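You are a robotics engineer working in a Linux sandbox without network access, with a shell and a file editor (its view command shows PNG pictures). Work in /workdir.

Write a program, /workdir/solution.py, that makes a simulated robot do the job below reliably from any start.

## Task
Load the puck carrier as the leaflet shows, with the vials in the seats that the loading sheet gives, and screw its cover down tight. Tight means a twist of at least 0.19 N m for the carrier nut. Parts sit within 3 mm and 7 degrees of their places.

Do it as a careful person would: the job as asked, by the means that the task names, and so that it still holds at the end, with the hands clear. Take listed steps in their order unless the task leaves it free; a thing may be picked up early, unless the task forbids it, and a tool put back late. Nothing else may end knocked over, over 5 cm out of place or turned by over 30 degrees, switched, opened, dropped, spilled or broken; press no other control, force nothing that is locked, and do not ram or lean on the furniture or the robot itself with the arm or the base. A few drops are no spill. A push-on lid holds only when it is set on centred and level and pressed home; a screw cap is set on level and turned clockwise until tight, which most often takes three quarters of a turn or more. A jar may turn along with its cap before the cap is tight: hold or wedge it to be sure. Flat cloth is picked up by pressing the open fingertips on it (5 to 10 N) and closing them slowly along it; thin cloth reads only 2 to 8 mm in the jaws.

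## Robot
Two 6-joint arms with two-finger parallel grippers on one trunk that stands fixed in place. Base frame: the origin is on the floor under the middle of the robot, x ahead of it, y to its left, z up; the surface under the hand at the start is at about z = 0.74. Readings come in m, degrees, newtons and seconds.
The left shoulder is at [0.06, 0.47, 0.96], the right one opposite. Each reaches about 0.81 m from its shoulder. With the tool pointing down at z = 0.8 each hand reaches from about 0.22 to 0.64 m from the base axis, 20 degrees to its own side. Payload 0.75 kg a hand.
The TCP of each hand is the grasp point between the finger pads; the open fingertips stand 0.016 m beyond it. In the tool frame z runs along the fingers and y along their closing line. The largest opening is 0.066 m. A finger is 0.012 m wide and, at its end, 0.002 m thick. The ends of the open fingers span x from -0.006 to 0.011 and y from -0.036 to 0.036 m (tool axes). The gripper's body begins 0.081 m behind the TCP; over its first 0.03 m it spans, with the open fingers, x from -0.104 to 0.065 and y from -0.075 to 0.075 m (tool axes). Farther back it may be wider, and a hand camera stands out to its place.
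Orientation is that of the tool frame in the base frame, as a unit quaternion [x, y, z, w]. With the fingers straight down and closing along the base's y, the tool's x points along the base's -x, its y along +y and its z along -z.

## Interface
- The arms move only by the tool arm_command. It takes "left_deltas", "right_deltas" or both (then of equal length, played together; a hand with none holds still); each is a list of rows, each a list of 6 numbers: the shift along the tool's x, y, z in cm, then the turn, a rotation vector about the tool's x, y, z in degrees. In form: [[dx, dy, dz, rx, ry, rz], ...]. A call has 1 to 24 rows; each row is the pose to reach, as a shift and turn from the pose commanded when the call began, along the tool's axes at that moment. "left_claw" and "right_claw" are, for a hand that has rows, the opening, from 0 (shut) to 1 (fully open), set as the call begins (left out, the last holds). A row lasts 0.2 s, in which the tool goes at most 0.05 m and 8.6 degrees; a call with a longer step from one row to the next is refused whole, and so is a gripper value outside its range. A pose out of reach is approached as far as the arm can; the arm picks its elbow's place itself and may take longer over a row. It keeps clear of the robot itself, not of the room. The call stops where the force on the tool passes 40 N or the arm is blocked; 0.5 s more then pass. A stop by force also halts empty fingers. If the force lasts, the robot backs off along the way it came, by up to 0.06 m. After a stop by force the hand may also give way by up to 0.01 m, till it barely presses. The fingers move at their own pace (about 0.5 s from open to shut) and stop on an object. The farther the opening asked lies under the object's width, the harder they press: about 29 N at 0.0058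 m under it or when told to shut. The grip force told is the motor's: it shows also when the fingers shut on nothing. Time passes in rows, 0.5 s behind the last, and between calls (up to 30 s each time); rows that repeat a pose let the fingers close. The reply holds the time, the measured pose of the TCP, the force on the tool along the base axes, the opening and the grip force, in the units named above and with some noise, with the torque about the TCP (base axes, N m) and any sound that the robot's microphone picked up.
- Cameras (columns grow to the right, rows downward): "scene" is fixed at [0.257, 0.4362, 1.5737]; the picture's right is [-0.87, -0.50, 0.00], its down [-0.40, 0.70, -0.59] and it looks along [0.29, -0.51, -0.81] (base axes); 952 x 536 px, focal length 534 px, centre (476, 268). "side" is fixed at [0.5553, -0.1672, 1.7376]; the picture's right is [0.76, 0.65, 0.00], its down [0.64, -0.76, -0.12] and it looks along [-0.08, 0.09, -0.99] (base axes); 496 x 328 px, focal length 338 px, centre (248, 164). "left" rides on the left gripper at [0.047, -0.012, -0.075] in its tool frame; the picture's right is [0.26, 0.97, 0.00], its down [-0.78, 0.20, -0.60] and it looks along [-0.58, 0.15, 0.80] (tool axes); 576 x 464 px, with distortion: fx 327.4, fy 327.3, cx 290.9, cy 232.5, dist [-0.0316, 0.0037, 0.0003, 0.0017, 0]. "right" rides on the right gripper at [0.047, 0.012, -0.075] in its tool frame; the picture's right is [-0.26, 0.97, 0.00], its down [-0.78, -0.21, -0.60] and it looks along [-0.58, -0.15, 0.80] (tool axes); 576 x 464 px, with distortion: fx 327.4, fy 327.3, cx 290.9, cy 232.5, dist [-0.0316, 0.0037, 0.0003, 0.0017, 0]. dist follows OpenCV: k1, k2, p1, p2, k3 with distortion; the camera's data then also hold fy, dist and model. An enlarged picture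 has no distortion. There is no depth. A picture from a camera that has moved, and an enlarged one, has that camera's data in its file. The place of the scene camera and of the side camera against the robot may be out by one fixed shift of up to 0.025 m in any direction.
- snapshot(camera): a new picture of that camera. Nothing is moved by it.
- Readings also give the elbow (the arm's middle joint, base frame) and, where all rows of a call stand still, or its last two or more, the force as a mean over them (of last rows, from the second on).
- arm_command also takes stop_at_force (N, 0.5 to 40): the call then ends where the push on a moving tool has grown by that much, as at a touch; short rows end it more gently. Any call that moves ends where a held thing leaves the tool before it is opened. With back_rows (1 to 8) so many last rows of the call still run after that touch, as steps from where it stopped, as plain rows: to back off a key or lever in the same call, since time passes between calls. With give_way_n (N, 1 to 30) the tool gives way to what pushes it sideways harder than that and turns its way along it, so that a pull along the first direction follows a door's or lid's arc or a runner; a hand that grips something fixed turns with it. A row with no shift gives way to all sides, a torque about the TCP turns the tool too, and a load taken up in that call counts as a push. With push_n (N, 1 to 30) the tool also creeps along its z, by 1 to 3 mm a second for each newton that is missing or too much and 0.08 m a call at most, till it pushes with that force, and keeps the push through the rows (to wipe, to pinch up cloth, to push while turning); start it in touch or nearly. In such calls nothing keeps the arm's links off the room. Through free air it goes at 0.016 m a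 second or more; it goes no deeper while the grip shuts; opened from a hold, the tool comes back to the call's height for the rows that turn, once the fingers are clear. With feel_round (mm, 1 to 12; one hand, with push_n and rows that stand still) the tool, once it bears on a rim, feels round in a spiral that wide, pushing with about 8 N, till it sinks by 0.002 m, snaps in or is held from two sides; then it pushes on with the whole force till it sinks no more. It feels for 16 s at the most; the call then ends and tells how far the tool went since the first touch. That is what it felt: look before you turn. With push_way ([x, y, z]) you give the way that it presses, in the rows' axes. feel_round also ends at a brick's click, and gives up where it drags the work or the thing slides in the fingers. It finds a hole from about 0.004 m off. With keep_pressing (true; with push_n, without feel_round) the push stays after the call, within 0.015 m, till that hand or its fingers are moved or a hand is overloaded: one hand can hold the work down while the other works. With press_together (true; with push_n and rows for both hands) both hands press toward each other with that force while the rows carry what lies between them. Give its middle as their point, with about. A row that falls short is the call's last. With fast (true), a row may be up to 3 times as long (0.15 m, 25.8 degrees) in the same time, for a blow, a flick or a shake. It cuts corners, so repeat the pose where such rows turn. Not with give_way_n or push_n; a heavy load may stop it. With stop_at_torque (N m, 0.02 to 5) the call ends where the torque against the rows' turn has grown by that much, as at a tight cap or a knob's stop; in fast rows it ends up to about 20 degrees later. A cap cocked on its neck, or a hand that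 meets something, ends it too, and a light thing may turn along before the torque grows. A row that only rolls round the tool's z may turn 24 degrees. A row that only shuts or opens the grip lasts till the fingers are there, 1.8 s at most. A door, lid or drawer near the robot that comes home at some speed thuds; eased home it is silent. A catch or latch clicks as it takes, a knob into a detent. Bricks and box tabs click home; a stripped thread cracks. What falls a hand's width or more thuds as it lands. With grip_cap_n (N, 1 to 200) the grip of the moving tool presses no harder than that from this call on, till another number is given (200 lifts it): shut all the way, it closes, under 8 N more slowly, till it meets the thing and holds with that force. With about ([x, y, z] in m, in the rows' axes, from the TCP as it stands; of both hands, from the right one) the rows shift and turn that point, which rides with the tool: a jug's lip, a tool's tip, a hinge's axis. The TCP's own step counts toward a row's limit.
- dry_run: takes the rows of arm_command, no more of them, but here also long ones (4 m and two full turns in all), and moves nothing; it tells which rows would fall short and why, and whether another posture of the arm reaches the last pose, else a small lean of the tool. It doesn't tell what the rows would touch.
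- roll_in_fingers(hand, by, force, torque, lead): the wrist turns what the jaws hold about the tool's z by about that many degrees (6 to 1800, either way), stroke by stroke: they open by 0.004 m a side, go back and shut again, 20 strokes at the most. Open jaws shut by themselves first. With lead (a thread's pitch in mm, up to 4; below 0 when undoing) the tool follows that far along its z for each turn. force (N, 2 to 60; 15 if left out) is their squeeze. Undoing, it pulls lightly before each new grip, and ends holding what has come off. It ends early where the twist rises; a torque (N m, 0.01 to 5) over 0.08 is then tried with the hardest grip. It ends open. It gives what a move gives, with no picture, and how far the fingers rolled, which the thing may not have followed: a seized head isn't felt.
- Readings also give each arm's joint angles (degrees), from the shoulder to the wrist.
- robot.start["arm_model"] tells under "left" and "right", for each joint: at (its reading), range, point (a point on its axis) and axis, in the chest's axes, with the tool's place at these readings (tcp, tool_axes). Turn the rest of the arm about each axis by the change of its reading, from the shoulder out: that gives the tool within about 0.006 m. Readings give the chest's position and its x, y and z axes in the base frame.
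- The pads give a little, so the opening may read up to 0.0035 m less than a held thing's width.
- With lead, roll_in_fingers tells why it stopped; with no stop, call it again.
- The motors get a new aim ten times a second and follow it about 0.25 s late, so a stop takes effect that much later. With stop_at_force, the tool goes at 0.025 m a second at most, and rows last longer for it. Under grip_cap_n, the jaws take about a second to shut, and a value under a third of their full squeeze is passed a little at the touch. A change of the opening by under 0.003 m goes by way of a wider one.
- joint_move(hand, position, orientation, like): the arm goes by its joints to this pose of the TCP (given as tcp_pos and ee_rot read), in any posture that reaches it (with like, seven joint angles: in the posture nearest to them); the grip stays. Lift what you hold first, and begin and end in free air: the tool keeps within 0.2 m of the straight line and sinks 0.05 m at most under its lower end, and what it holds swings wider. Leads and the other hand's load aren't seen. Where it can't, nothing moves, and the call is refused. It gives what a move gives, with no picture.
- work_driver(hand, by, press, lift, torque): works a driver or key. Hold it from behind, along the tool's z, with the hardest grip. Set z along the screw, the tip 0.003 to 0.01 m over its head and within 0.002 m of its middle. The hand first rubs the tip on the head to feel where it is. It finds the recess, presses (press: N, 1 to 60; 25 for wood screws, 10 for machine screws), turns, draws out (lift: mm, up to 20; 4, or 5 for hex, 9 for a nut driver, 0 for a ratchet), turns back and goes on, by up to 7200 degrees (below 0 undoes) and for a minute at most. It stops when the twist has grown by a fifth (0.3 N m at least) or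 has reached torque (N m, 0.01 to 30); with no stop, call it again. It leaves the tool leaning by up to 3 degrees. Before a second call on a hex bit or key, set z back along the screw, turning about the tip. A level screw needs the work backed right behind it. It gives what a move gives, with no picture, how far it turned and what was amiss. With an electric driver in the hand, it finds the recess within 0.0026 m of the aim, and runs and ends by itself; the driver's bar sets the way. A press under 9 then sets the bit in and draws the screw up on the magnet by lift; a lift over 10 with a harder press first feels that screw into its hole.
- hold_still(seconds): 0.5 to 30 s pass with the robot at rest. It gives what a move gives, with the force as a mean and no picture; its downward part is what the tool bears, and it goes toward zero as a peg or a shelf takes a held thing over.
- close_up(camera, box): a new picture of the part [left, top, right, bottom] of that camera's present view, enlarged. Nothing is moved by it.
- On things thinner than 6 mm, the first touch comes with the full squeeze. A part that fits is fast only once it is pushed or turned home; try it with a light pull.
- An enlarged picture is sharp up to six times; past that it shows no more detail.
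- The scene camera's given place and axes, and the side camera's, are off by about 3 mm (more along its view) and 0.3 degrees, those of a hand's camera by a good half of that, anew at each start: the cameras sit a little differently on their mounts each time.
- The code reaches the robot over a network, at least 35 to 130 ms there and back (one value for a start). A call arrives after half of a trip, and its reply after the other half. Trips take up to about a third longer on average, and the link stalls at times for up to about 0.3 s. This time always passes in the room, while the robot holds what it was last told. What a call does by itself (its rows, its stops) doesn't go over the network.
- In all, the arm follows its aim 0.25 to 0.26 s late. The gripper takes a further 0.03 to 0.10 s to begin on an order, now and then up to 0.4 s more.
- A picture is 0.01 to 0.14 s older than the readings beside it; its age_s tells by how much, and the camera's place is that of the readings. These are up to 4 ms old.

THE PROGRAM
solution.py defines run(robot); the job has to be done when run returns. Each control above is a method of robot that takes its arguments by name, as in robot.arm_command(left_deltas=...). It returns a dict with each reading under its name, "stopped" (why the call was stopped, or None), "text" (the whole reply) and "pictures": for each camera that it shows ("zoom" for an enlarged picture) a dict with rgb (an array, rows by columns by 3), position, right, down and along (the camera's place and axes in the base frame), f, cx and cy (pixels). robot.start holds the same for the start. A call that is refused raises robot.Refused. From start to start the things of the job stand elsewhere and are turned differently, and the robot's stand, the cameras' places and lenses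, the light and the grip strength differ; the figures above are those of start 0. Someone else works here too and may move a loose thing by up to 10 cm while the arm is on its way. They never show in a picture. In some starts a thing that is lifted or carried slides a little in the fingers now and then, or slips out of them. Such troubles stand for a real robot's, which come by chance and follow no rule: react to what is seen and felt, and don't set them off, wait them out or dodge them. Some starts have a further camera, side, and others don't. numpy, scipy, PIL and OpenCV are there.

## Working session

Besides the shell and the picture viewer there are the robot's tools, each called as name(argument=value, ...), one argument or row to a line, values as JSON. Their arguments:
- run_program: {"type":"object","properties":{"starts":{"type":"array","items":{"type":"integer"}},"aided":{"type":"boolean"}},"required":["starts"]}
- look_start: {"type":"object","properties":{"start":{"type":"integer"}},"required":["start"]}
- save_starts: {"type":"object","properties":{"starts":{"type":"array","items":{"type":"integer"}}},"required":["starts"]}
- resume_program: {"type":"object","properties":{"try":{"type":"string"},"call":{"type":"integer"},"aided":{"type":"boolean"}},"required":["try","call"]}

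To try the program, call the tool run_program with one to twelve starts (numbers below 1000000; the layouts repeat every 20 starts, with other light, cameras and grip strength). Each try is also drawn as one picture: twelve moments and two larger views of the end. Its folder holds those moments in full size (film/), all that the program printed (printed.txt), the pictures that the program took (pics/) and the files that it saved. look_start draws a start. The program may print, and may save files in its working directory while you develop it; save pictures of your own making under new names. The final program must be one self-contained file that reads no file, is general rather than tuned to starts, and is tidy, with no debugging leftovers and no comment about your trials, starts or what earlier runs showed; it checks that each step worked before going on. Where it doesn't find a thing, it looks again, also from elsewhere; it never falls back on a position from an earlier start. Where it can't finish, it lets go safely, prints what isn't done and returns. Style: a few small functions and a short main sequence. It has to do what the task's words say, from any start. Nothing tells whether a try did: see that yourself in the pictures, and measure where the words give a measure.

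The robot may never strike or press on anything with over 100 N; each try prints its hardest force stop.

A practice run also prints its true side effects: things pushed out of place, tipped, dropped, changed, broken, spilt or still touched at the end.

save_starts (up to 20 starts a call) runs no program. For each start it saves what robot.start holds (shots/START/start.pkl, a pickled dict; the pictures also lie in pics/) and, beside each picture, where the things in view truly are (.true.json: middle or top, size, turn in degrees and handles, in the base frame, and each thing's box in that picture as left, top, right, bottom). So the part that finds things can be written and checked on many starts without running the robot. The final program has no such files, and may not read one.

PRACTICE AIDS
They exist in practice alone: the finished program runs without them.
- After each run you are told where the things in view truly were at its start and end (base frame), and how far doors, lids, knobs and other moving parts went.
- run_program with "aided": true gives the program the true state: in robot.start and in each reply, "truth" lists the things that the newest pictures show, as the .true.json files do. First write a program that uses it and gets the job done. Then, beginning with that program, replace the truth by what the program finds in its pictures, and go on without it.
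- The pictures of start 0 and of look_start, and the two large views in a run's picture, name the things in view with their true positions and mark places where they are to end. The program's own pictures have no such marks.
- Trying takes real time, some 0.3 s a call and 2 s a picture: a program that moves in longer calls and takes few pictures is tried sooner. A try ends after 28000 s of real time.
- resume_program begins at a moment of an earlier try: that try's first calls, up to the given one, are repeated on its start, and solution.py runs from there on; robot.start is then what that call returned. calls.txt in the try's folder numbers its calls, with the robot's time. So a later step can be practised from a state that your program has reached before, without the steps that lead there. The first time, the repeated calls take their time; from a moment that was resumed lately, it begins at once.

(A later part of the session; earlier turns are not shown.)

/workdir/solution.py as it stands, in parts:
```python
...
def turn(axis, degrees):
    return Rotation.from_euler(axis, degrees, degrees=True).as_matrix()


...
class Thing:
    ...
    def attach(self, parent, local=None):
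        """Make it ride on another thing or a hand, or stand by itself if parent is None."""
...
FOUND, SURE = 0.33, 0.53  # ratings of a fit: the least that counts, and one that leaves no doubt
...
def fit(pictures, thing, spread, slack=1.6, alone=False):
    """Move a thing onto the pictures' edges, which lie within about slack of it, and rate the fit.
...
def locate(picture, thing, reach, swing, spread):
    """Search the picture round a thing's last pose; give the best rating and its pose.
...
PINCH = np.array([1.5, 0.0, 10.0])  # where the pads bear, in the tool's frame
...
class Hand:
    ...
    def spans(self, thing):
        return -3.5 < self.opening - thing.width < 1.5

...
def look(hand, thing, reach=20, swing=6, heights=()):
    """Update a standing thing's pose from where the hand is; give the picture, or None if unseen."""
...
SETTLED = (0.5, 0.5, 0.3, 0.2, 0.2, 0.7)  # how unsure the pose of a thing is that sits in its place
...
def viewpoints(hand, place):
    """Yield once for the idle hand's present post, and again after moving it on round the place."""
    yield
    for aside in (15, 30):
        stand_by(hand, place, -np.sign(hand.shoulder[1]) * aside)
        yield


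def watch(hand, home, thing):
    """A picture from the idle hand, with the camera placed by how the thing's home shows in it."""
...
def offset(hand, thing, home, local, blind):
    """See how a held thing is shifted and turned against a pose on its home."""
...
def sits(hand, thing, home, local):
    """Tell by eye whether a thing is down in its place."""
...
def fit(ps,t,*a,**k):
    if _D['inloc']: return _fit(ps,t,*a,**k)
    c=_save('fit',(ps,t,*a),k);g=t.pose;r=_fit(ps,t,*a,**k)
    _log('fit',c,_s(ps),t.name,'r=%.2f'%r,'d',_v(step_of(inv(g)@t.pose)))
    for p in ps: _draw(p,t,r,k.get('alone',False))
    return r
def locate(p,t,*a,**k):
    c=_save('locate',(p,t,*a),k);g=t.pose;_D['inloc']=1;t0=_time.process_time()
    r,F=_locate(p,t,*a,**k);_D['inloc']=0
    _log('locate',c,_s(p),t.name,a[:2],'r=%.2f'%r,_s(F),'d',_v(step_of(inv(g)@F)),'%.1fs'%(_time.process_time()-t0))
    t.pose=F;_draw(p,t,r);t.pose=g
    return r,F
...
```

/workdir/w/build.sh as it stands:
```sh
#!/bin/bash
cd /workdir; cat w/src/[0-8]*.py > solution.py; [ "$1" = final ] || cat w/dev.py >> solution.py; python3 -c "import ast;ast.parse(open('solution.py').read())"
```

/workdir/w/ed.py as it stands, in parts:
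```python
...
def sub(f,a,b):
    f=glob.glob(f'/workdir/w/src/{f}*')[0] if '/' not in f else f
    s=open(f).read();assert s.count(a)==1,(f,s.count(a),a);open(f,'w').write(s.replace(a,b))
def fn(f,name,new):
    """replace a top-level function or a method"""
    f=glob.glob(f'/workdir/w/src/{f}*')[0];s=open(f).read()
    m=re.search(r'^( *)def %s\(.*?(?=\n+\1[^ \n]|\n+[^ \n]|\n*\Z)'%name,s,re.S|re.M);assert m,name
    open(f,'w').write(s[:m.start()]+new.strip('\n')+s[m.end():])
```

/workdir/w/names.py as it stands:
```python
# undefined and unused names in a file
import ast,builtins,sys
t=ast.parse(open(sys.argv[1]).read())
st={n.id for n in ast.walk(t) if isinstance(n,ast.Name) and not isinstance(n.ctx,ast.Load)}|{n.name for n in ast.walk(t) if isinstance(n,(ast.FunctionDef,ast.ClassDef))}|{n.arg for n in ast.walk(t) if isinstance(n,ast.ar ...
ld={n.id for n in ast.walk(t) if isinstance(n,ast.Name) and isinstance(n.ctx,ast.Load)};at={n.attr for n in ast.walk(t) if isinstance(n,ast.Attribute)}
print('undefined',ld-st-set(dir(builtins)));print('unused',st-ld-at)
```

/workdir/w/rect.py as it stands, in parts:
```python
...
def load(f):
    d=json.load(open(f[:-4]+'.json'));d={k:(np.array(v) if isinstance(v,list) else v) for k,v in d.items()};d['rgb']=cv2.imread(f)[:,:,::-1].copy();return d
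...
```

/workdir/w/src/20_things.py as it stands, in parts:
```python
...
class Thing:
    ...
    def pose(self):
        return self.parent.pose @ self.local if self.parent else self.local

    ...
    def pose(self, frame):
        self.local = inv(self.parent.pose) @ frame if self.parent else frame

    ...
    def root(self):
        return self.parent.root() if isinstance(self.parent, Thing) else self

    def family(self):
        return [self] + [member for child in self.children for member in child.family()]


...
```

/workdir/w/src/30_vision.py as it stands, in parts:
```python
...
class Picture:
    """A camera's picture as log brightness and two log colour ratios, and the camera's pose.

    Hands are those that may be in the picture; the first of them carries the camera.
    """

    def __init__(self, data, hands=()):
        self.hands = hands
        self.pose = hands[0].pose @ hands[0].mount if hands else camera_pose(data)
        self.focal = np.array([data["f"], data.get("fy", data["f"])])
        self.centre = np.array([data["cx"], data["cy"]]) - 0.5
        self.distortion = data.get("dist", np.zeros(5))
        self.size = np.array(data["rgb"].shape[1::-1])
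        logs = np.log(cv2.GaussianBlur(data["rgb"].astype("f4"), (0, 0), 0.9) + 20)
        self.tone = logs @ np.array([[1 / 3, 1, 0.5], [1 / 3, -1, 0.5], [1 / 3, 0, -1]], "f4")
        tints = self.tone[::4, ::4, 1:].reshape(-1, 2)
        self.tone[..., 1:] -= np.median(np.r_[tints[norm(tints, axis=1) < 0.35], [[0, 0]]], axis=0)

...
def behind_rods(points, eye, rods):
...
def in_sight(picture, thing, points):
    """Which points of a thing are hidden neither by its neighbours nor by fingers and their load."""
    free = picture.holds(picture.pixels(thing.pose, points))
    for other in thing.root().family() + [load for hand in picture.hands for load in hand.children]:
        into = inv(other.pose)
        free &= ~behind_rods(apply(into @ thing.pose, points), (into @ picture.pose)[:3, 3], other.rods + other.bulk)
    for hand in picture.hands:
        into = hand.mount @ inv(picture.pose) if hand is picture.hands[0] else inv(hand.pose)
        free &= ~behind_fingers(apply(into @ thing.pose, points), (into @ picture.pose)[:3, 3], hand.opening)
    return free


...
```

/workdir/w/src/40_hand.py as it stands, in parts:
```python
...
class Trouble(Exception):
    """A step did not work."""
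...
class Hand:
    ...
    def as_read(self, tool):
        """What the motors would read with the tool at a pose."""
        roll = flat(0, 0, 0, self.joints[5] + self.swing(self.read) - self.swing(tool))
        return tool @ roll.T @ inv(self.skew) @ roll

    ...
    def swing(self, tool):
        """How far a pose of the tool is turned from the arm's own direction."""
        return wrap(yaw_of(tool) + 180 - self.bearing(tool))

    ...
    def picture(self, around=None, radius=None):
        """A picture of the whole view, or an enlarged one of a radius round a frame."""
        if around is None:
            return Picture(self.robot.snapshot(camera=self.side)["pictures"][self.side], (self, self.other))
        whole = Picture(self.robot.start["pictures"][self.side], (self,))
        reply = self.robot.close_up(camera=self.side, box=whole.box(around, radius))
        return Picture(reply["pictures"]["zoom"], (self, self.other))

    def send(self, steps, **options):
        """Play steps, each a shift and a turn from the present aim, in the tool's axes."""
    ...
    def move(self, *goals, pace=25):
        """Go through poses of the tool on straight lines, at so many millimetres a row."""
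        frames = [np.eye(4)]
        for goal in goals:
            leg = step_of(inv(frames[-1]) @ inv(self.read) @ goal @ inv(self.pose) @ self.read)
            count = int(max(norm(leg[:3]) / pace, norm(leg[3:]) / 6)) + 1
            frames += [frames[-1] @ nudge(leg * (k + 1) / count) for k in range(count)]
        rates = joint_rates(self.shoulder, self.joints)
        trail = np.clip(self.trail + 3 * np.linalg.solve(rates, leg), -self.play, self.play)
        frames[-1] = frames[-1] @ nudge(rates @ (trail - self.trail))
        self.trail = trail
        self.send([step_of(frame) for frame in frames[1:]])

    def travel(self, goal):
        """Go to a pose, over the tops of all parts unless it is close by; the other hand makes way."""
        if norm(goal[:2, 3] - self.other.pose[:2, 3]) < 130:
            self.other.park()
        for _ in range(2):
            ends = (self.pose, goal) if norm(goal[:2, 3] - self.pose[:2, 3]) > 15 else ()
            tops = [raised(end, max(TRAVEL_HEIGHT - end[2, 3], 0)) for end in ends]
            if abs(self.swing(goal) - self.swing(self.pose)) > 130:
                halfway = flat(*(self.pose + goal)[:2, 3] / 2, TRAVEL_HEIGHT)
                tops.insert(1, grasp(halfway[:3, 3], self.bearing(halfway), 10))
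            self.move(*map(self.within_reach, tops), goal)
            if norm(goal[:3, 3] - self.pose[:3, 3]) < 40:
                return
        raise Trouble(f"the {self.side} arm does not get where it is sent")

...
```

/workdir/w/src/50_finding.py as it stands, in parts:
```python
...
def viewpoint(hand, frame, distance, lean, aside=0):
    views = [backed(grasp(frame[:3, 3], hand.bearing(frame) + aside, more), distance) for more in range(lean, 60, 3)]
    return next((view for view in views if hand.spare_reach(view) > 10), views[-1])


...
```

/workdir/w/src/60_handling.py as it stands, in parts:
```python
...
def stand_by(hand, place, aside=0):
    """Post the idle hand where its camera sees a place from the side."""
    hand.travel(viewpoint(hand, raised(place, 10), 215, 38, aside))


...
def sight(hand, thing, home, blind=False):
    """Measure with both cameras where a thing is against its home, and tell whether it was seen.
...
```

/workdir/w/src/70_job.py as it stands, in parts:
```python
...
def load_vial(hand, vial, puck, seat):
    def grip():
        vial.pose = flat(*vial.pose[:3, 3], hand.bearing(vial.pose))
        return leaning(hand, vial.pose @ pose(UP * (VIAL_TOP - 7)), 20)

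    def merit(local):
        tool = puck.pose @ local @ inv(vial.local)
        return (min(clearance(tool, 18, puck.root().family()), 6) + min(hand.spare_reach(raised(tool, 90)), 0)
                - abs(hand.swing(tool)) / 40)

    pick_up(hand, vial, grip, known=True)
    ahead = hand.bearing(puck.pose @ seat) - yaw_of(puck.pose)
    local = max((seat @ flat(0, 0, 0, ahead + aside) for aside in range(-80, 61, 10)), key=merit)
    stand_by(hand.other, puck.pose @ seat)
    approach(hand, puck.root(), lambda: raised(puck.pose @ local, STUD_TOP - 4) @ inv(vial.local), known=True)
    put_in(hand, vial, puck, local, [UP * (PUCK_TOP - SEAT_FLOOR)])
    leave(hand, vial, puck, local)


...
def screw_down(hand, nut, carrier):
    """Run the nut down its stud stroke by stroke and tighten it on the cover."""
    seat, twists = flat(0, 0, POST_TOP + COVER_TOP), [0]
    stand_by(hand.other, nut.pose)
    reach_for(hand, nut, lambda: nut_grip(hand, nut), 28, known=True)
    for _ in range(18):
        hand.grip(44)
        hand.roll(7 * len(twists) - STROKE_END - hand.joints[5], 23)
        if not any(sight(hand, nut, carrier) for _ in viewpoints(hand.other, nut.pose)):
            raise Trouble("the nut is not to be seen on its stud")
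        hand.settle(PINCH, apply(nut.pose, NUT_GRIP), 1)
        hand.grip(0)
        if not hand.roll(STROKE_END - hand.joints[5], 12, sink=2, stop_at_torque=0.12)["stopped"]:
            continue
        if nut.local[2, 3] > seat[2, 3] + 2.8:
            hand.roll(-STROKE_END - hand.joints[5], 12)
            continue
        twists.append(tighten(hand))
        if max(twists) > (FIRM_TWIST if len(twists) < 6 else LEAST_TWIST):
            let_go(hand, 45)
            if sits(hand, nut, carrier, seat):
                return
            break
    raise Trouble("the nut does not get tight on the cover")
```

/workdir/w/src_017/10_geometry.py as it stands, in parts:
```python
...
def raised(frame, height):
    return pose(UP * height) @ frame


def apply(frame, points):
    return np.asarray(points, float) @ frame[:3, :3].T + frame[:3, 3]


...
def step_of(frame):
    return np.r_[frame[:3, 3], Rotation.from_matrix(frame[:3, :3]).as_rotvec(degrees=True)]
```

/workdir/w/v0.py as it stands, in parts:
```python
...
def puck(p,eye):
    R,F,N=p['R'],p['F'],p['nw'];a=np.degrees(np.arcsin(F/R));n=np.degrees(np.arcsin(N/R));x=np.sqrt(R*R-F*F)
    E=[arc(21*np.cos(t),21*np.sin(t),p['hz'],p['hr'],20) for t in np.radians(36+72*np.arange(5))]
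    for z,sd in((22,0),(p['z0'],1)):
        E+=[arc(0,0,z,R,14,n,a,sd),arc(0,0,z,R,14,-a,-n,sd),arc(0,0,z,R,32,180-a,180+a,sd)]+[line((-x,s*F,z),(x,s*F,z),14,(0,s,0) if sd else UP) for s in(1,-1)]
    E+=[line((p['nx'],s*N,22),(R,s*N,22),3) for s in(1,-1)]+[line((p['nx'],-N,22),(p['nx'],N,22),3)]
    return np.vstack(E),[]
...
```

View /workdir/w/a.png

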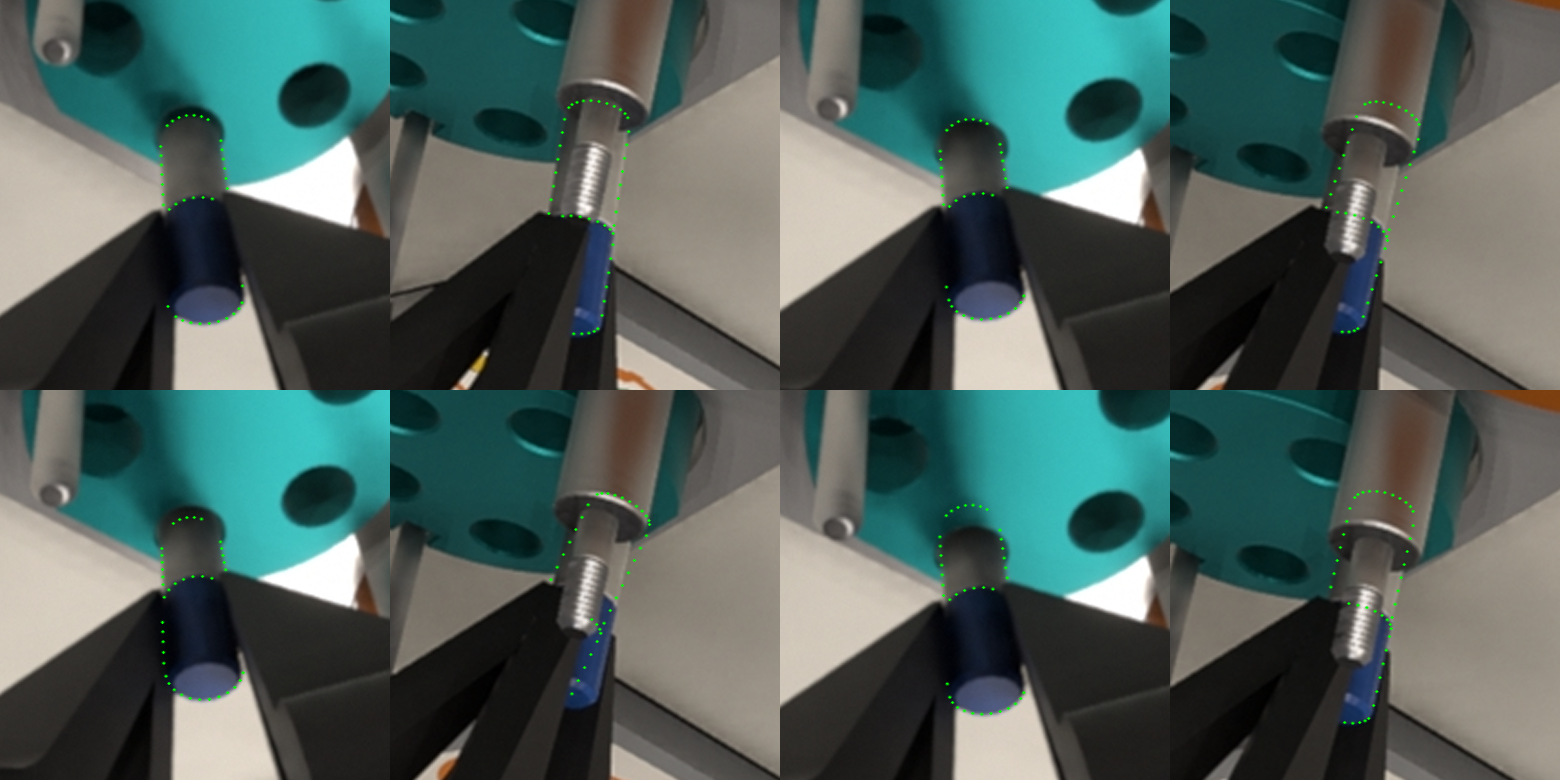

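```bash
cd /workdir && cp -r w/src w/src_018 && cat w/ed.py && cat > w/e19.py <<'E'
exec(open('/workdir/w/ed.py').read())
sub('40','self.joints[5] + self.swing(self.read) - self.swing(tool)','self.joints[5] + self.swing(self.pose) - self.swing(tool)')
sub('40','inv(self.read) @ goal @ inv(self.pose) @ self.read)','inv(self.read) @ self.as_read(goal))')
sub('40','''            if norm(goal[:3, 3] - self.pose[:3, 3]) < 40:
                return
        raise Trouble(f"the {self.side} arm does not''','''            for _ in range(2):
                if norm(goal[:3, 3] - self.pose[:3, 3]) < 30:
                    return
                self.send(np.zeros((5, 6)))
        raise Trouble(f"the {self.side} arm does not''')
sub('30','''        self.hands = hands
''','''        self.hands, self.blockers = hands, [load for hand in hands for load in hand.children]
''')
sub('30','''    Hands are those that may be in the picture; the first of them carries the camera.
''','''    Hands are those that may be in the picture; the first of them carries the camera. Blockers are
    things that may hide others.
''')
sub('30','''hidden neither by its neighbours nor by fingers and their load."""''','''hidden neither by other things nor by fingers."""''')
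sub('30','for other in thing.root().family() + [load for hand in picture.hands for load in hand.children]:','for other in {*thing.root().family(), *picture.blockers}:')
fn('60','stand_by','''def stand_by(hand, thing, home, local, rank=0):
    """Post the idle hand where its camera has the freest view, or a lesser one, of a thing over its place."""
    def hidden(view):
        points, eye = apply(raised(place, 16), thing.edges[:, :3]), view @ hand.mount
        return round(6 * np.any([behind_rods(apply(inv(each.pose), points), (inv(each.pose) @ eye)[:3, 3], each.rods)
                                 for each in home.root().family() if each is not thing], axis=0).mean())

    place, outward = home.pose @ local, -np.sign(hand.shoulder[1])
    views = [viewpoint(hand, raised(place, 10), 215, 38, outward * aside) for aside in (0, 15, 30, 45)]
    hand.travel(sorted(views, key=hidden)[rank])
''')
fn('60','viewpoints','''def sightings(hand, thing, home, local, blind=False):
    """Yield how a thing is shifted and turned against a pose on its home, as seen from post after post."""
    guess = thing.local
    for rank in range(3):
        if rank:
            stand_by(hand.other, thing, home, local, rank)
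        thing.local = guess
        if sight(hand, thing, home, blind):
            yield step_of(inv(home.pose @ local) @ thing.pose)
''')
E
grep -n "stand_by\|viewpoints\|sight(" w/src/*
```

```text
import glob,re
def sub(f,a,b):
    f=glob.glob(f'/workdir/w/src/{f}*')[0] if '/' not in f else f
    s=open(f).read();assert s.count(a)==1,(f,s.count(a),a);open(f,'w').write(s.replace(a,b))
def fn(f,name,new):
    """replace a top-level function or a method"""
    f=glob.glob(f'/workdir/w/src/{f}*')[0];s=open(f).read()
    m=re.search(r'^( *)def %s\(.*?(?=\n+\1[^ \n]|\n+[^ \n]|\n*\Z)'%name,s,re.S|re.M);assert m,name
    open(f,'w').write(s[:m.start()]+new.strip('\n')+s[m.end():])
w/src/30_vision.py:88:def in_sight(picture, thing, points):
w/src/30_vision.py:114:    return edges[in_sight(picture, thing, edges[:, :3])]
w/src/30_vision.py:127:    seen = in_sight(picture, thing, points)
w/src/50_finding.py:96:    """The colours round some points of a thing, each seen alike from two viewpoints."""
w/src/50_finding.py:102:            if in_sight(picture, thing, ring).all():
w/src/60_handling.py:76:def stand_by(hand, place, aside=0):
w/src/60_handling.py:81:def viewpoints(hand, place):
w/src/60_handling.py:85:        stand_by(hand, place, -np.sign(hand.shoulder[1]) * aside)
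w/src/60_handling.py:105:def sight(hand, thing, home, blind=False):
w/src/60_handling.py:131:    if not any(sight(hand, thing, home, blind) for _ in viewpoints(hand.other, home.pose @ local)):
w/src/60_handling.py:166:    stand_by(hand.other, home.pose @ local)
w/src/60_handling.py:178:    for _ in viewpoints(hand.other, home.pose @ local):
w/src/60_handling.py:180:        seen = sight(hand, thing, home)
w/src/70_job.py:69:    stand_by(hand.other, puck.pose @ seat)
w/src/70_job.py:121:    stand_by(hand.other, nut.pose)
w/src/70_job.py:126:        if not any(sight(hand, nut, carrier) for _ in viewpoints(hand.other, nut.pose)):
w/src/80_run.py:30:            stand_by(hand.other, home.pose @ local)
```

```bash
cd /workdir && cat >> w/e19.py <<'E'
fn('60','offset','''def offset(hand, thing, home, local, blind=False):
    """The first sighting of a thing that is held or is on its home."""
    if thing.parent is hand and not hand.spans(thing):
        raise Trouble(f"the {thing.name} slipped from the fingers")
    off = next(sightings(hand, thing, home, local, blind), None)
    if off is None:
        raise Trouble(f"the {thing.name} is not to be seen at its place")
    return off
''')
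fn('60','sits','''def sits(hand, thing, home, local):
    """Tell by eye whether a thing is down in its place."""
    thing.attach(home, local)
    return any(norm(off[:2]) < 3 and -5 < off[2] < 2.8 and norm(off[3:5]) < (6.5 if thing.round else 3.5)
               for off in sightings(hand, thing, home, local))
''')
fn('60','sight','''def sight(hand, thing, home, blind):
    """Measure with both cameras where a thing is against its home, and tell whether it was seen.

    Blind means that the thing hides its home from the camera of the hand that holds it.
    """
    own = None if blind else look(hand, home.root())
    if own:
        fit([own], home, SETTLED, slack=0.8, alone=True)
    pictures = [picture for picture in (own, watch(hand.other, home, thing)) if picture]
    for picture in pictures:
        picture.blockers += home.root().family()
    held, guess, results = thing.parent is hand, thing.local, [(FOUND, thing.pose)]
    reach = 30 if held and not own else 6
    for pivot in (0, 10, -10, 20, -20) if held else (0,):  # a held thing may have swung between the pads
        for picture in pictures:
            thing.local = pose(PINCH, turn("y", pivot)) @ pose(-PINCH) @ guess
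            thing.pose = locate(picture, thing, reach, 10 * (not thing.round), (*[reach / 3] * 3, 3, 3, 3))[1]
            results.append((fit(pictures, thing, (2, 2, 2, 3, 3, 2)) - abs(pivot) / 300, thing.pose))
        rating, thing.pose = max(results, key=lambda result: result[0])
        if rating > FOUND + 0.1:
            break
    return rating > FOUND
''')
sub('60','    stand_by(hand.other, home.pose @ local)\n','    stand_by(hand.other, thing, home, local)\n')
sub('70','stand_by(hand.other, puck.pose @ seat)','stand_by(hand.other, vial, puck, seat)')
sub('70','stand_by(hand.other, nut.pose)\n    reach_for','stand_by(hand.other, nut, carrier, seat)\n    reach_for')
sub('70','''        if not any(sight(hand, nut, carrier) for _ in viewpoints(hand.other, nut.pose)):
            raise Trouble("the nut is not to be seen on its stud")
''','''        height = offset(hand, nut, carrier, seat)[2]
''')
sub('70','if nut.local[2, 3] > seat[2, 3] + 2.8:','if height > 2.8:')
sub('80','stand_by(hand.other, home.pose @ local)','stand_by(hand.other, thing, home, local)')
# order: sightings after sight
import re
f=glob.glob('/workdir/w/src/60*')[0];s=open(f).read()
m=re.search(r'def sightings\(.*?\n\n\n',s,re.S);blk=m[0];s=s.replace(blk,'');s=s.replace('def offset(',blk+'def offset(');open(f,'w').write(s)
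E
python3 w/e19.py && w/build.sh && python3 w/names.py solution.py | head; for d in runs/018_*; do grep -A12 "sits left cover\|sits left .* puck" $d/log.txt | grep "locate.*\(cover\|puck\) (6" | sed 's/.*P[0-9]* //; s/(6, 10)//; s/\[[^]]*\] d//' | cut -c1-70 | tr '\n' '|' | cut -c1-420; echo; done
```

```text
undefined set()
unused {'kw', '_', '_restore', '__getattr__'}

orange puck  r=0.72  [-0.3 0.0 -0.0 -0.2 0.0 0.9] 0.1s|orange puck  r=0.72  [0.1 -0.1 -0.4 0.2 0.1 0.9] 0.1s|teal puck  r=0.73  [0.5 0.3 -0.3 0.1 -0.4 1.2] 0.1s|teal puck  r=0.68  [0.5 0.0 0.1 0.0 -0.2 1.3] 0.1s|cover  r=0.47  [1.3 0.0 -0.7 -0.1 0.3 0.1] 0.6s|cover  r=0.60  [0.4 0.6 -0.9 0.0 -0.0 0.0] 0.2s|

orange puck  r=0.71  [0.4 0.9 0.4 0.4 -0.7 0.4] 0.1s|orange puck  r=0.70  [-0.7 1.4 0.5 0.1 0.4 0.2] 0.1s|teal puck  r=0.75  [0.4 0.3 -0.4 -0.0 -0.2 1.1] 0.1s|teal puck  r=0.67  [0.6 -0.3 0.2 -0.3 -0.0 1.3] 0.1s|cover  r=0.46  [0.3 -0.0 -0.5 -0.5 -0.0 0.3] 0.7s|cover  r=0.55  [-0.8 1.4 -1.9 0.2 0.1 0.3] 0.7s|

orange puck  r=0.73  [-0.6 -0.2 -0.0 0.0 0.3 0.7] 0.1s|orange puck  r=0.73  [-0.4 -0.1 -0.1 -0.0 0.2 0.4] 0.1s|teal puck  r=0.76  [0.3 0.6 -0.4 0.2 -0.5 1.2] 0.1s|teal puck  r=0.70  [0.8 -0.0 0.3 -0.1 0.1 1.1] 0.1s|cover  r=0.49  [0.4 -0.8 1.0 -0.1 1.2 0.5] 0.7s|cover  r=0.58  [0.3 0.2 -0.9 -0.0 -0.3 -0.2] 0.2s|

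orange puck  r=0.72  [-0.4 -0.3 -0.1 0.1 0.2 -0.1] 0.1s|orange puck  r=0.68  [-0.5 -0.3 0.1 -0.1 0.2 -0.1] 0.1s|teal puck  r=0.74  [-0.6 -0.2 0.2 -0.1 0.6 0.9] 0.1s|teal puck  r=0.68  [0.4 -0.9 0.5 -0.2 0.1 0.6] 0.1s|cover  r=0.49  [0.8 0.2 -0.6 -0.2 0.1 0.1] 0.6s|cover  r=0.54  [0.4 0.2 -0.6 0.1 -0.1 0.0] 0.2s|

orange puck  r=0.72  [-0.5 0.0 -0.2 -0.1 -0.1 0.3] 0.1s|orange puck  r=0.74  [-0.0 -0.3 -0.3 -0.0 0.1 0.1] 0.1s|teal puck  r=0.74  [0.4 0.0 -0.2 0.4 0.2 -0.1] 0.1s|teal puck  r=0.69  [0.9 -0.4 0.3 -0.1 0.0 -0.7] 0.1s|

orange puck  r=0.71  [-0.5 -0.1 -0.2 0.1 0.0 0.4] 0.1s|orange puck  r=0.72  [0.4 -0.6 -0.6 -0.0 0.0 0.6] 0.1s|teal puck  r=0.74  [0.3 0.5 -0.4 0.5 0.1 1.2] 0.1s|teal puck  r=0.67  [0.8 -0.2 0.2 -0.1 -0.1 0.6] 0.2s|cover  r=0.47  [1.0 0.1 -1.0 -0.5 -0.0 0.1] 0.6s|cover  r=0.61  [0.4 0.4 -0.7 0.1 -0.1 -0.0] 0.2s|

orange puck  r=0.72  [-1.9 -0.2 1.4 -0.4 5.4 -0.5] 0.1s|orange puck  r=0.73  [-0.1 -1.2 2.2 -0.9 5.6 -0.6] 0.1s|orange puck  r=0.72  [-1.7 -1.0 1.7 -2.7 5.5 -0.6] 0.1s|orange puck  r=0.72  [0.1 -1.2 2.0 -1.0 5.5 -0.6] 0.1s|orange puck  r=0.71  [-0.6 0.2 -0.3 -0.1 0.1 0.4] 0.1s|orange puck  r=0.70  [-0.3 0.3 -0.0 0.0 0.2 0.3] 0.1s|teal puck  r=0.74  [0.3 0.1 -0.2 -0.0 -0.1 1.0] 0.1s|teal puck  r=0.68  [1.3 -1.0 0.6 -0
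```

run_program(
  starts=[10,21,16,24,25,26,28,29],
)

```text
start 10: the program ran to its end; ended at 1115 s after 777 calls; force stops 0; side effects: none; picture: runs/019_start10/film.png
truly, at the start (base frame, m): puck carrier middle [0.539, -0.032, 0.779], turned -65.0 degrees; orange vial puck middle [0.479, 0.158, 0.763], turned 84.0 degrees; teal vial puck middle [0.48, 0.278, 0.763], turned -84.0 degrees; red sample vial middle [0.624, -0.293, 0.763], turned 95.0 degrees; yellow sample vial middle [0.568, -0.222, 0.763], turned 95.0 degrees; blue sample vial middle [0.582, -0.373, 0.763], turned 95.0 degrees; green sample vial middle [0.617, -0.217, 0.763], turned 95.0 degrees; black sample vial middle [0.575, -0.297, 0.763], turned 95.0 degrees; green sample vial middle [0.578, -0.335, 0.763], turned 95.0 degrees; blue sample vial middle [0.631, -0.368, 0.763], turned 95.0 degrees; red sample vial middle [0.571, -0.259, 0.763], turned 95.0 degrees; yellow sample vial middle [0.628, -0.331, 0.763], turned 95.0 degrees; carrier cover middle [0.608, 0.218, 0.763], turned -90.0 degrees; carrier nut middle [0.535, 0.218, 0.76], turned 90.0 degrees; vial board middle [0.54, -0.3, 0.746], turned -85.0 degrees; purple sample vial middle [0.621, -0.255, 0.763], turned 95.0 degrees
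truly, at the end (base frame, m): puck carrier middle [0.313, 0.006, 0.779], turned -79.0 degrees; orange vial puck middle [0.305, 0.051, 0.763], turned 103.0 degrees; teal vial puck middle [0.321, -0.037, 0.763], turned -77.0 degrees; red sample vial middle [0.309, 0.031, 0.778], turned -174.0 degrees; yellow sample vial middle [0.301, -0.035, 0.778], turned 126.0 degrees; blue sample vial middle [0.34, -0.026, 0.778], turned 138.0 degrees; green sample vial middle [0.313, 0.07, 0.778], turned 151.0 degrees; black sample vial middle [0.325, 0.049, 0.778], turned 119.0 degrees; green sample vial middle [0.317, -0.016, 0.778], turned 141.0 degrees; blue sample vial middle [0.289, 0.065, 0.778], turned 155.0 degrees; red sample vial middle [0.314, -0.057, 0.778], turned -175.0 degrees; yellow sample vial middle [0.286, 0.041, 0.778], turned 140.0 degrees; carrier cover middle [0.313, 0.006, 0.803], turned -79.0 degrees; carrier nut middle [0.313, 0.006, 0.815], turned -8.0 degrees; vial board middle [0.539, -0.3, 0.746], turned -85.0 degrees; puck board middle [0.54, 0.218, 0.75], turned -90.0 degrees
Trouble: the left arm was stopped: stopped in row 8 (left hand): the held thing left the tool; the commanded pose is now the measured one.
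The carrier is loaded and its nut is tight.

start 21: the program ran to its end; ended at 1040 s after 772 calls; force stops 0; side effects: none; picture: runs/019_start21/film.png
truly, at the start (base frame, m): puck carrier middle [0.538, -0.049, 0.779], turned -92.0 degrees; orange vial puck middle [0.475, 0.179, 0.763], turned 92.0 degrees; teal vial puck middle [0.459, 0.298, 0.763], turned -76.0 degrees; red sample vial middle [0.596, -0.269, 0.763], turned 91.0 degrees; yellow sample vial middle [0.545, -0.194, 0.763], turned 91.0 degrees; blue sample vial middle [0.548, -0.346, 0.763], turned 91.0 degrees; green sample vial middle [0.595, -0.193, 0.763], turned 91.0 degrees; black sample vial middle [0.546, -0.27, 0.763], turned 91.0 degrees; green sample vial middle [0.547, -0.308, 0.763], turned 91.0 degrees; blue sample vial middle [0.598, -0.345, 0.763], turned 91.0 degrees; red sample vial middle [0.545, -0.232, 0.763], turned 91.0 degrees; yellow sample vial middle [0.597, -0.307, 0.763], turned 91.0 degrees; carrier cover middle [0.594, 0.255, 0.763], turned -82.0 degrees; carrier nut middle [0.521, 0.245, 0.76], turned 98.0 degrees; vial board middle [0.511, -0.271, 0.746], turned -89.0 degrees; puck board middle [0.526, 0.246, 0.75], turned -82.0 degrees
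truly, at the end (base frame, m): puck carrier middle [0.312, 0.024, 0.779], turned -88.0 degrees; orange vial puck middle [0.31, 0.069, 0.763], turned 92.0 degrees; teal vial puck middle [0.313, -0.021, 0.763], turned -90.0 degrees; red sample vial middle [0.312, 0.048, 0.778], turned 164.0 degrees; yellow sample vial middle [0.294, -0.014, 0.778], turned 123.0 degrees; blue sample vial middle [0.333, -0.014, 0.778], turned 139.0 degrees; green sample vial middle [0.322, 0.086, 0.778], turned 180.0 degrees; black sample vial middle [0.331, 0.064, 0.778], turned 112.0 degrees; green sample vial middle [0.314, 0.0, 0.778], turned 132.0 degrees; blue sample vial middle [0.298, 0.085, 0.778], turned 147.0 degrees; red sample vial middle [0.301, -0.038, 0.778], turned -174.0 degrees; yellow sample vial middle [0.291, 0.062, 0.778], turned 140.0 degrees; carrier cover middle [0.311, 0.024, 0.803], turned -88.0 degrees; carrier nut middle [0.312, 0.024, 0.815], turned -5.0 degrees; vial board middle [0.511, -0.271, 0.746], turned -89.0 degrees; puck board middle [0.526, 0.246, 0.75], turned -82.0 degrees
Trouble: the right arm does not get where it is sent.
The carrier is loaded and its nut is tight.

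start 16: the program ran to its end; ended at 1496 s after 1191 calls; force stops 0; side effects: none; picture: runs/019_start16/film.png
truly, at the start (base frame, m): puck carrier middle [0.544, -0.043, 0.779], turned -84.0 degrees; orange vial puck middle [0.463, 0.16, 0.763], turned 77.0 degrees; teal vial puck middle [0.478, 0.279, 0.763], turned -91.0 degrees; red sample vial middle [0.59, -0.289, 0.763], turned 83.0 degrees; yellow sample vial middle [0.549, -0.207, 0.763], turned 83.0 degrees; blue sample vial middle [0.531, -0.358, 0.763], turned 83.0 degrees; green sample vial middle [0.599, -0.213, 0.763], turned 83.0 degrees; black sample vial middle [0.54, -0.283, 0.763], turned 83.0 degrees; green sample vial middle [0.535, -0.321, 0.763], turned 83.0 degrees; blue sample vial middle [0.581, -0.364, 0.763], turned 83.0 degrees; red sample vial middle [0.545, -0.245, 0.763], turned 83.0 degrees; yellow sample vial middle [0.585, -0.327, 0.763], turned 83.0 degrees; carrier cover middle [0.598, 0.203, 0.763], turned -97.0 degrees; carrier nut middle [0.525, 0.212, 0.76], turned 83.0 degrees; puck board middle [0.53, 0.212, 0.75], turned -97.0 degrees; vial board middle [0.505, -0.279, 0.746], turned -97.0 degrees
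truly, at the end (base frame, m): puck carrier middle [0.325, 0.046, 0.779], turned -75.0 degrees; orange vial puck middle [0.313, 0.09, 0.763], turned 105.0 degrees; teal vial puck middle [0.336, 0.003, 0.763], turned -74.0 degrees; red sample vial middle [0.319, 0.07, 0.778], turned 155.0 degrees; yellow sample vial middle [0.316, 0.003, 0.778], turned 117.0 degrees; blue sample vial middle [0.354, 0.015, 0.778], turned 128.0 degrees; green sample vial middle [0.321, 0.109, 0.778], turned 164.0 degrees; black sample vial middle [0.334, 0.089, 0.778], turned 114.0 degrees; green sample vial middle [0.331, 0.023, 0.778], turned 124.0 degrees; blue sample vial middle [0.297, 0.102, 0.778], turned 140.0 degrees; red sample vial middle [0.329, -0.017, 0.778], turned 76.0 degrees; yellow sample vial middle [0.295, 0.078, 0.778], turned 132.0 degrees; carrier cover middle [0.325, 0.045, 0.803], turned -75.0 degrees; carrier nut middle [0.325, 0.046, 0.815], turned -11.0 degrees; vial board middle [0.505, -0.279, 0.746], turned -97.0 degrees; puck board middle [0.531, 0.212, 0.75], turned -97.0 degrees
Trouble: the left arm was stopped: stopped in row 11 (left hand): the held thing left the tool; the commanded pose is now the measured one.
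Trouble: the orange puck does not go in.
Trouble: the orange puck is not to be seen at its place.
Trouble: the orange puck does not go in.
The carrier is loaded and its nut is tight.

start 24: the program ran to its end; ended at 940 s after 749 calls; force stops 0; side effects: none; picture: runs/019_start24/film.png
truly, at the start (base frame, m): puck carrier middle [0.524, -0.047, 0.779], turned -95.0 degrees; orange vial puck middle [0.473, 0.163, 0.763], turned 80.0 degrees; teal vial puck middle [0.482, 0.283, 0.763], turned -88.0 degrees; red sample vial middle [0.607, -0.27, 0.763], turned 89.0 degrees; yellow sample vial middle [0.558, -0.193, 0.763], turned 89.0 degrees; blue sample vial middle [0.557, -0.345, 0.763], turned 89.0 degrees; green sample vial middle [0.608, -0.194, 0.763], turned 89.0 degrees; black sample vial middle [0.557, -0.269, 0.763], turned 89.0 degrees; green sample vial middle [0.557, -0.307, 0.763], turned 89.0 degrees; blue sample vial middle [0.607, -0.346, 0.763], turned 89.0 degrees; red sample vial middle [0.558, -0.231, 0.763], turned 89.0 degrees; yellow sample vial middle [0.607, -0.308, 0.763], turned 89.0 degrees; carrier cover middle [0.605, 0.213, 0.763], turned -94.0 degrees; carrier nut middle [0.533, 0.219, 0.76], turned 86.0 degrees; puck board middle [0.538, 0.219, 0.75], turned -94.0 degrees; vial board middle [0.522, -0.269, 0.746], turned -91.0 degrees
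truly, at the end (base frame, m): puck carrier middle [0.323, -0.012, 0.779], turned -123.0 degrees; orange vial puck middle [0.348, 0.026, 0.763], turned 57.0 degrees; teal vial puck middle [0.299, -0.049, 0.763], turned -125.0 degrees; red sample vial middle [0.336, 0.009, 0.778], turned 129.0 degrees; yellow sample vial middle [0.286, -0.032, 0.778], turned 110.0 degrees; blue sample vial middle [0.319, -0.055, 0.778], turned 134.0 degrees; green sample vial middle [0.367, 0.034, 0.778], turned 131.0 degrees; black sample vial middle [0.361, 0.01, 0.778], turned 75.0 degrees; green sample vial middle [0.311, -0.032, 0.778], turned 171.0 degrees; blue sample vial middle [0.347, 0.047, 0.778], turned 135.0 degrees; red sample vial middle [0.279, -0.056, 0.778], turned 166.0 degrees; yellow sample vial middle [0.328, 0.032, 0.778], turned 134.0 degrees; carrier cover middle [0.323, -0.012, 0.803], turned -123.0 degrees; carrier nut middle [0.323, -0.012, 0.815], turned -15.0 degrees; vial board middle [0.522, -0.269, 0.746], turned -90.0 degrees; puck board middle [0.538, 0.219, 0.75], turned -94.0 degrees
The carrier is loaded and its nut is tight.

start 25: the program ran to its end; ended at 1022 s after 745 calls; force stops 0; side effects: none; picture: runs/019_start25/film.png
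truly, at the start (base frame, m): puck carrier middle [0.528, -0.019, 0.779], turned -88.0 degrees; orange vial puck middle [0.478, 0.156, 0.763], turned 79.0 degrees; teal vial puck middle [0.488, 0.276, 0.763], turned -89.0 degrees; red sample vial middle [0.588, -0.274, 0.763], turned 81.0 degrees; yellow sample vial middle [0.55, -0.191, 0.763], turned 81.0 degrees; blue sample vial middle [0.527, -0.341, 0.763], turned 81.0 degrees; green sample vial middle [0.6, -0.198, 0.763], turned 81.0 degrees; black sample vial middle [0.539, -0.266, 0.763], turned 81.0 degrees; green sample vial middle [0.533, -0.303, 0.763], turned 81.0 degrees; blue sample vial middle [0.576, -0.349, 0.763], turned 81.0 degrees; red sample vial middle [0.545, -0.228, 0.763], turned 81.0 degrees; yellow sample vial middle [0.582, -0.311, 0.763], turned 81.0 degrees; carrier cover middle [0.611, 0.205, 0.763], turned -95.0 degrees; carrier nut middle [0.538, 0.211, 0.76], turned 85.0 degrees; vial board middle [0.504, -0.26, 0.746], turned -99.0 degrees; puck board middle [0.543, 0.211, 0.75], turned -95.0 degrees
truly, at the end (base frame, m): puck carrier middle [0.317, -0.006, 0.779], turned -124.0 degrees; orange vial puck middle [0.342, 0.032, 0.763], turned 56.0 degrees; teal vial puck middle [0.292, -0.043, 0.763], turned -120.0 degrees; red sample vial middle [0.331, 0.015, 0.778], turned 112.0 degrees; yellow sample vial middle [0.277, -0.027, 0.778], turned 105.0 degrees; blue sample vial middle [0.312, -0.047, 0.778], turned 118.0 degrees; green sample vial middle [0.361, 0.039, 0.778], turned 126.0 degrees; black sample vial middle [0.354, 0.016, 0.778], turned 148.0 degrees; green sample vial middle [0.302, -0.024, 0.778], turned 163.0 degrees; blue sample vial middle [0.341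, 0.054, 0.778], turned 117.0 degrees; red sample vial middle [0.272, -0.051, 0.778], turned 141.0 degrees; yellow sample vial middle [0.321, 0.039, 0.778], turned 124.0 degrees; carrier cover middle [0.317, -0.005, 0.803], turned -124.0 degrees; carrier nut middle [0.317, -0.006, 0.815], turned -14.0 degrees; vial board middle [0.504, -0.26, 0.746], turned -99.0 degrees; puck board middle [0.543, 0.211, 0.75], turned -95.0 degrees
The carrier is loaded and its nut is tight.

start 26: the program ran to its end; ended at 1121 s after 838 calls; force stops 0; side effects: none; picture: runs/019_start26/film.png
truly, at the start (base frame, m): puck carrier middle [0.543, -0.048, 0.779], turned -90.0 degrees; orange vial puck middle [0.481, 0.162, 0.763], turned 91.0 degrees; teal vial puck middle [0.466, 0.281, 0.763], turned -77.0 degrees; red sample vial middle [0.592, -0.284, 0.763], turned 87.0 degrees; yellow sample vial middle [0.546, -0.206, 0.763], turned 87.0 degrees; blue sample vial middle [0.539, -0.358, 0.763], turned 87.0 degrees; green sample vial middle [0.596, -0.208, 0.763], turned 87.0 degrees; black sample vial middle [0.542, -0.282, 0.763], turned 87.0 degrees; green sample vial middle [0.541, -0.32, 0.763], turned 87.0 degrees; blue sample vial middle [0.589, -0.36, 0.763], turned 87.0 degrees; red sample vial middle [0.544, -0.244, 0.763], turned 87.0 degrees; yellow sample vial middle [0.591, -0.322, 0.763], turned 87.0 degrees; carrier cover middle [0.601, 0.237, 0.763], turned -83.0 degrees; carrier nut middle [0.528, 0.228, 0.76], turned 97.0 degrees; vial board middle [0.507, -0.28, 0.746], turned -93.0 degrees; purple sample vial middle [0.594, -0.246, 0.763], turned 87.0 degrees
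truly, at the end (base frame, m): puck carrier middle [0.312, 0.027, 0.779], turned -71.0 degrees; orange vial puck middle [0.297, 0.07, 0.763], turned 106.0 degrees; teal vial puck middle [0.326, -0.014, 0.763], turned -69.0 degrees; red sample vial middle [0.302, 0.05, 0.778], turned -167.0 degrees; yellow sample vial middle [0.305, -0.016, 0.778], turned 122.0 degrees; blue sample vial middle [0.342, -0.001, 0.778], turned 142.0 degrees; green sample vial middle [0.304, 0.09, 0.778], turned 178.0 degrees; black sample vial middle [0.318, 0.069, 0.778], turned 96.0 degrees; green sample vial middle [0.319, 0.006, 0.778], turned 130.0 degrees; blue sample vial middle [0.28, 0.083, 0.778], turned 144.0 degrees; red sample vial middle [0.321, -0.034, 0.778], turned 90.0 degrees; yellow sample vial middle [0.28, 0.058, 0.778], turned 147.0 degrees; carrier cover middle [0.312, 0.027, 0.803], turned -71.0 degrees; carrier nut middle [0.312, 0.027, 0.815], turned -1.0 degrees; vial board middle [0.507, -0.281, 0.746], turned -93.0 degrees; puck board middle [0.533, 0.228, 0.75], turned -83.0 degrees
Trouble: the left arm does not get where it is sent.
Trouble: the right arm was stopped: stopped in row 11 (right hand): the held thing left the tool; the commanded pose is now the measured one.
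The carrier is loaded and its nut is tight.

start 28: the program ran to its end; ended at 1027 s after 789 calls; force stops 0; side effects: none; picture: runs/019_start28/film.png
truly, at the start (base frame, m): puck carrier middle [0.527, -0.047, 0.779], turned -97.0 degrees; orange vial puck middle [0.461, 0.172, 0.763], turned 75.0 degrees; teal vial puck middle [0.479, 0.291, 0.763], turned -93.0 degrees; red sample vial middle [0.628, -0.272, 0.763], turned 88.0 degrees; yellow sample vial middle [0.58, -0.195, 0.763], turned 88.0 degrees; blue sample vial middle [0.576, -0.347, 0.763], turned 88.0 degrees; green sample vial middle [0.63, -0.196, 0.763], turned 88.0 degrees; black sample vial middle [0.578, -0.271, 0.763], turned 88.0 degrees; green sample vial middle [0.577, -0.309, 0.763], turned 88.0 degrees; blue sample vial middle [0.626, -0.348, 0.763], turned 88.0 degrees; red sample vial middle [0.579, -0.233, 0.763], turned 88.0 degrees; yellow sample vial middle [0.627, -0.31, 0.763], turned 88.0 degrees; carrier cover middle [0.596, 0.212, 0.763], turned -99.0 degrees; carrier nut middle [0.524, 0.223, 0.76], turned 81.0 degrees; puck board middle [0.529, 0.222, 0.75], turned -99.0 degrees; vial board middle [0.543, -0.27, 0.746], turned -92.0 degrees
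truly, at the end (base frame, m): puck carrier middle [0.319, 0.031, 0.779], turned -91.0 degrees; orange vial puck middle [0.32, 0.076, 0.763], turned 89.0 degrees; teal vial puck middle [0.319, -0.014, 0.763], turned -93.0 degrees; red sample vial middle [0.319, 0.056, 0.778], turned 164.0 degrees; yellow sample vial middle [0.3, -0.006, 0.778], turned 113.0 degrees; blue sample vial middle [0.339, -0.008, 0.778], turned 134.0 degrees; green sample vial middle [0.332, 0.093, 0.778], turned 156.0 degrees; black sample vial middle [0.339, 0.069, 0.778], turned 100.0 degrees; green sample vial middle [0.32, 0.007, 0.778], turned 112.0 degrees; blue sample vial middle [0.308, 0.093, 0.778], turned 142.0 degrees; red sample vial middle [0.306, -0.03, 0.778], turned -175.0 degrees; yellow sample vial middle [0.3, 0.07, 0.778], turned 160.0 degrees; carrier cover middle [0.319, 0.03, 0.803], turned -91.0 degrees; carrier nut middle [0.319, 0.031, 0.815], turned -18.0 degrees; puck board middle [0.528, 0.222, 0.75], turned -99.0 degrees; vial board middle [0.542, -0.27, 0.746], turned -91.0 degrees
The carrier is loaded and its nut is tight.

start 29: the program ran to its end; ended at 922 s after 700 calls; force stops 0; side effects: none; picture: runs/019_start29/film.png
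truly, at the start (base frame, m): puck carrier middle [0.531, -0.021, 0.779], turned -100.0 degrees; orange vial puck middle [0.487, 0.171, 0.763], turned 85.0 degrees; teal vial puck middle [0.485, 0.292, 0.763], turned -83.0 degrees; red sample vial middle [0.593, -0.287, 0.763], turned 86.0 degrees; yellow sample vial middle [0.549, -0.208, 0.763], turned 86.0 degrees; blue sample vial middle [0.538, -0.359, 0.763], turned 86.0 degrees; green sample vial middle [0.599, -0.211, 0.763], turned 86.0 degrees; black sample vial middle [0.543, -0.283, 0.763], turned 86.0 degrees; green sample vial middle [0.541, -0.321, 0.763], turned 86.0 degrees; blue sample vial middle [0.588, -0.363, 0.763], turned 86.0 degrees; red sample vial middle [0.546, -0.245, 0.763], turned 86.0 degrees; yellow sample vial middle [0.59, -0.325, 0.763], turned 86.0 degrees; carrier cover middle [0.614, 0.234, 0.763], turned -89.0 degrees; carrier nut middle [0.541, 0.233, 0.76], turned 91.0 degrees; vial board middle [0.508, -0.281, 0.746], turned -94.0 degrees; puck board middle [0.546, 0.233, 0.75], turned -89.0 degrees
truly, at the end (base frame, m): puck carrier middle [0.316, -0.005, 0.779], turned -105.0 degrees; orange vial puck middle [0.328, 0.039, 0.763], turned 74.0 degrees; teal vial puck middle [0.304, -0.047, 0.763], turned -106.0 degrees; red sample vial middle [0.322, 0.02, 0.778], turned 139.0 degrees; yellow sample vial middle [0.287, -0.035, 0.778], turned 120.0 degrees; blue sample vial middle [0.325, -0.046, 0.778], turned 128.0 degrees; green sample vial middle [0.345, 0.052, 0.778], turned 142.0 degrees; black sample vial middle [0.345, 0.028, 0.778], turned 83.0 degrees; green sample vial middle [0.31, -0.027, 0.778], turned -171.0 degrees; blue sample vial middle [0.321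, 0.059, 0.778], turned 141.0 degrees; red sample vial middle [0.287, -0.06, 0.778], turned 172.0 degrees; yellow sample vial middle [0.307, 0.039, 0.778], turned 146.0 degrees; carrier cover middle [0.315, -0.005, 0.803], turned -105.0 degrees; carrier nut middle [0.316, -0.005, 0.815], turned -13.0 degrees; vial board middle [0.508, -0.281, 0.746], turned -94.0 degrees; puck board middle [0.546, 0.233, 0.75], turned -89.0 degrees
The carrier is loaded and its nut is tight.
```

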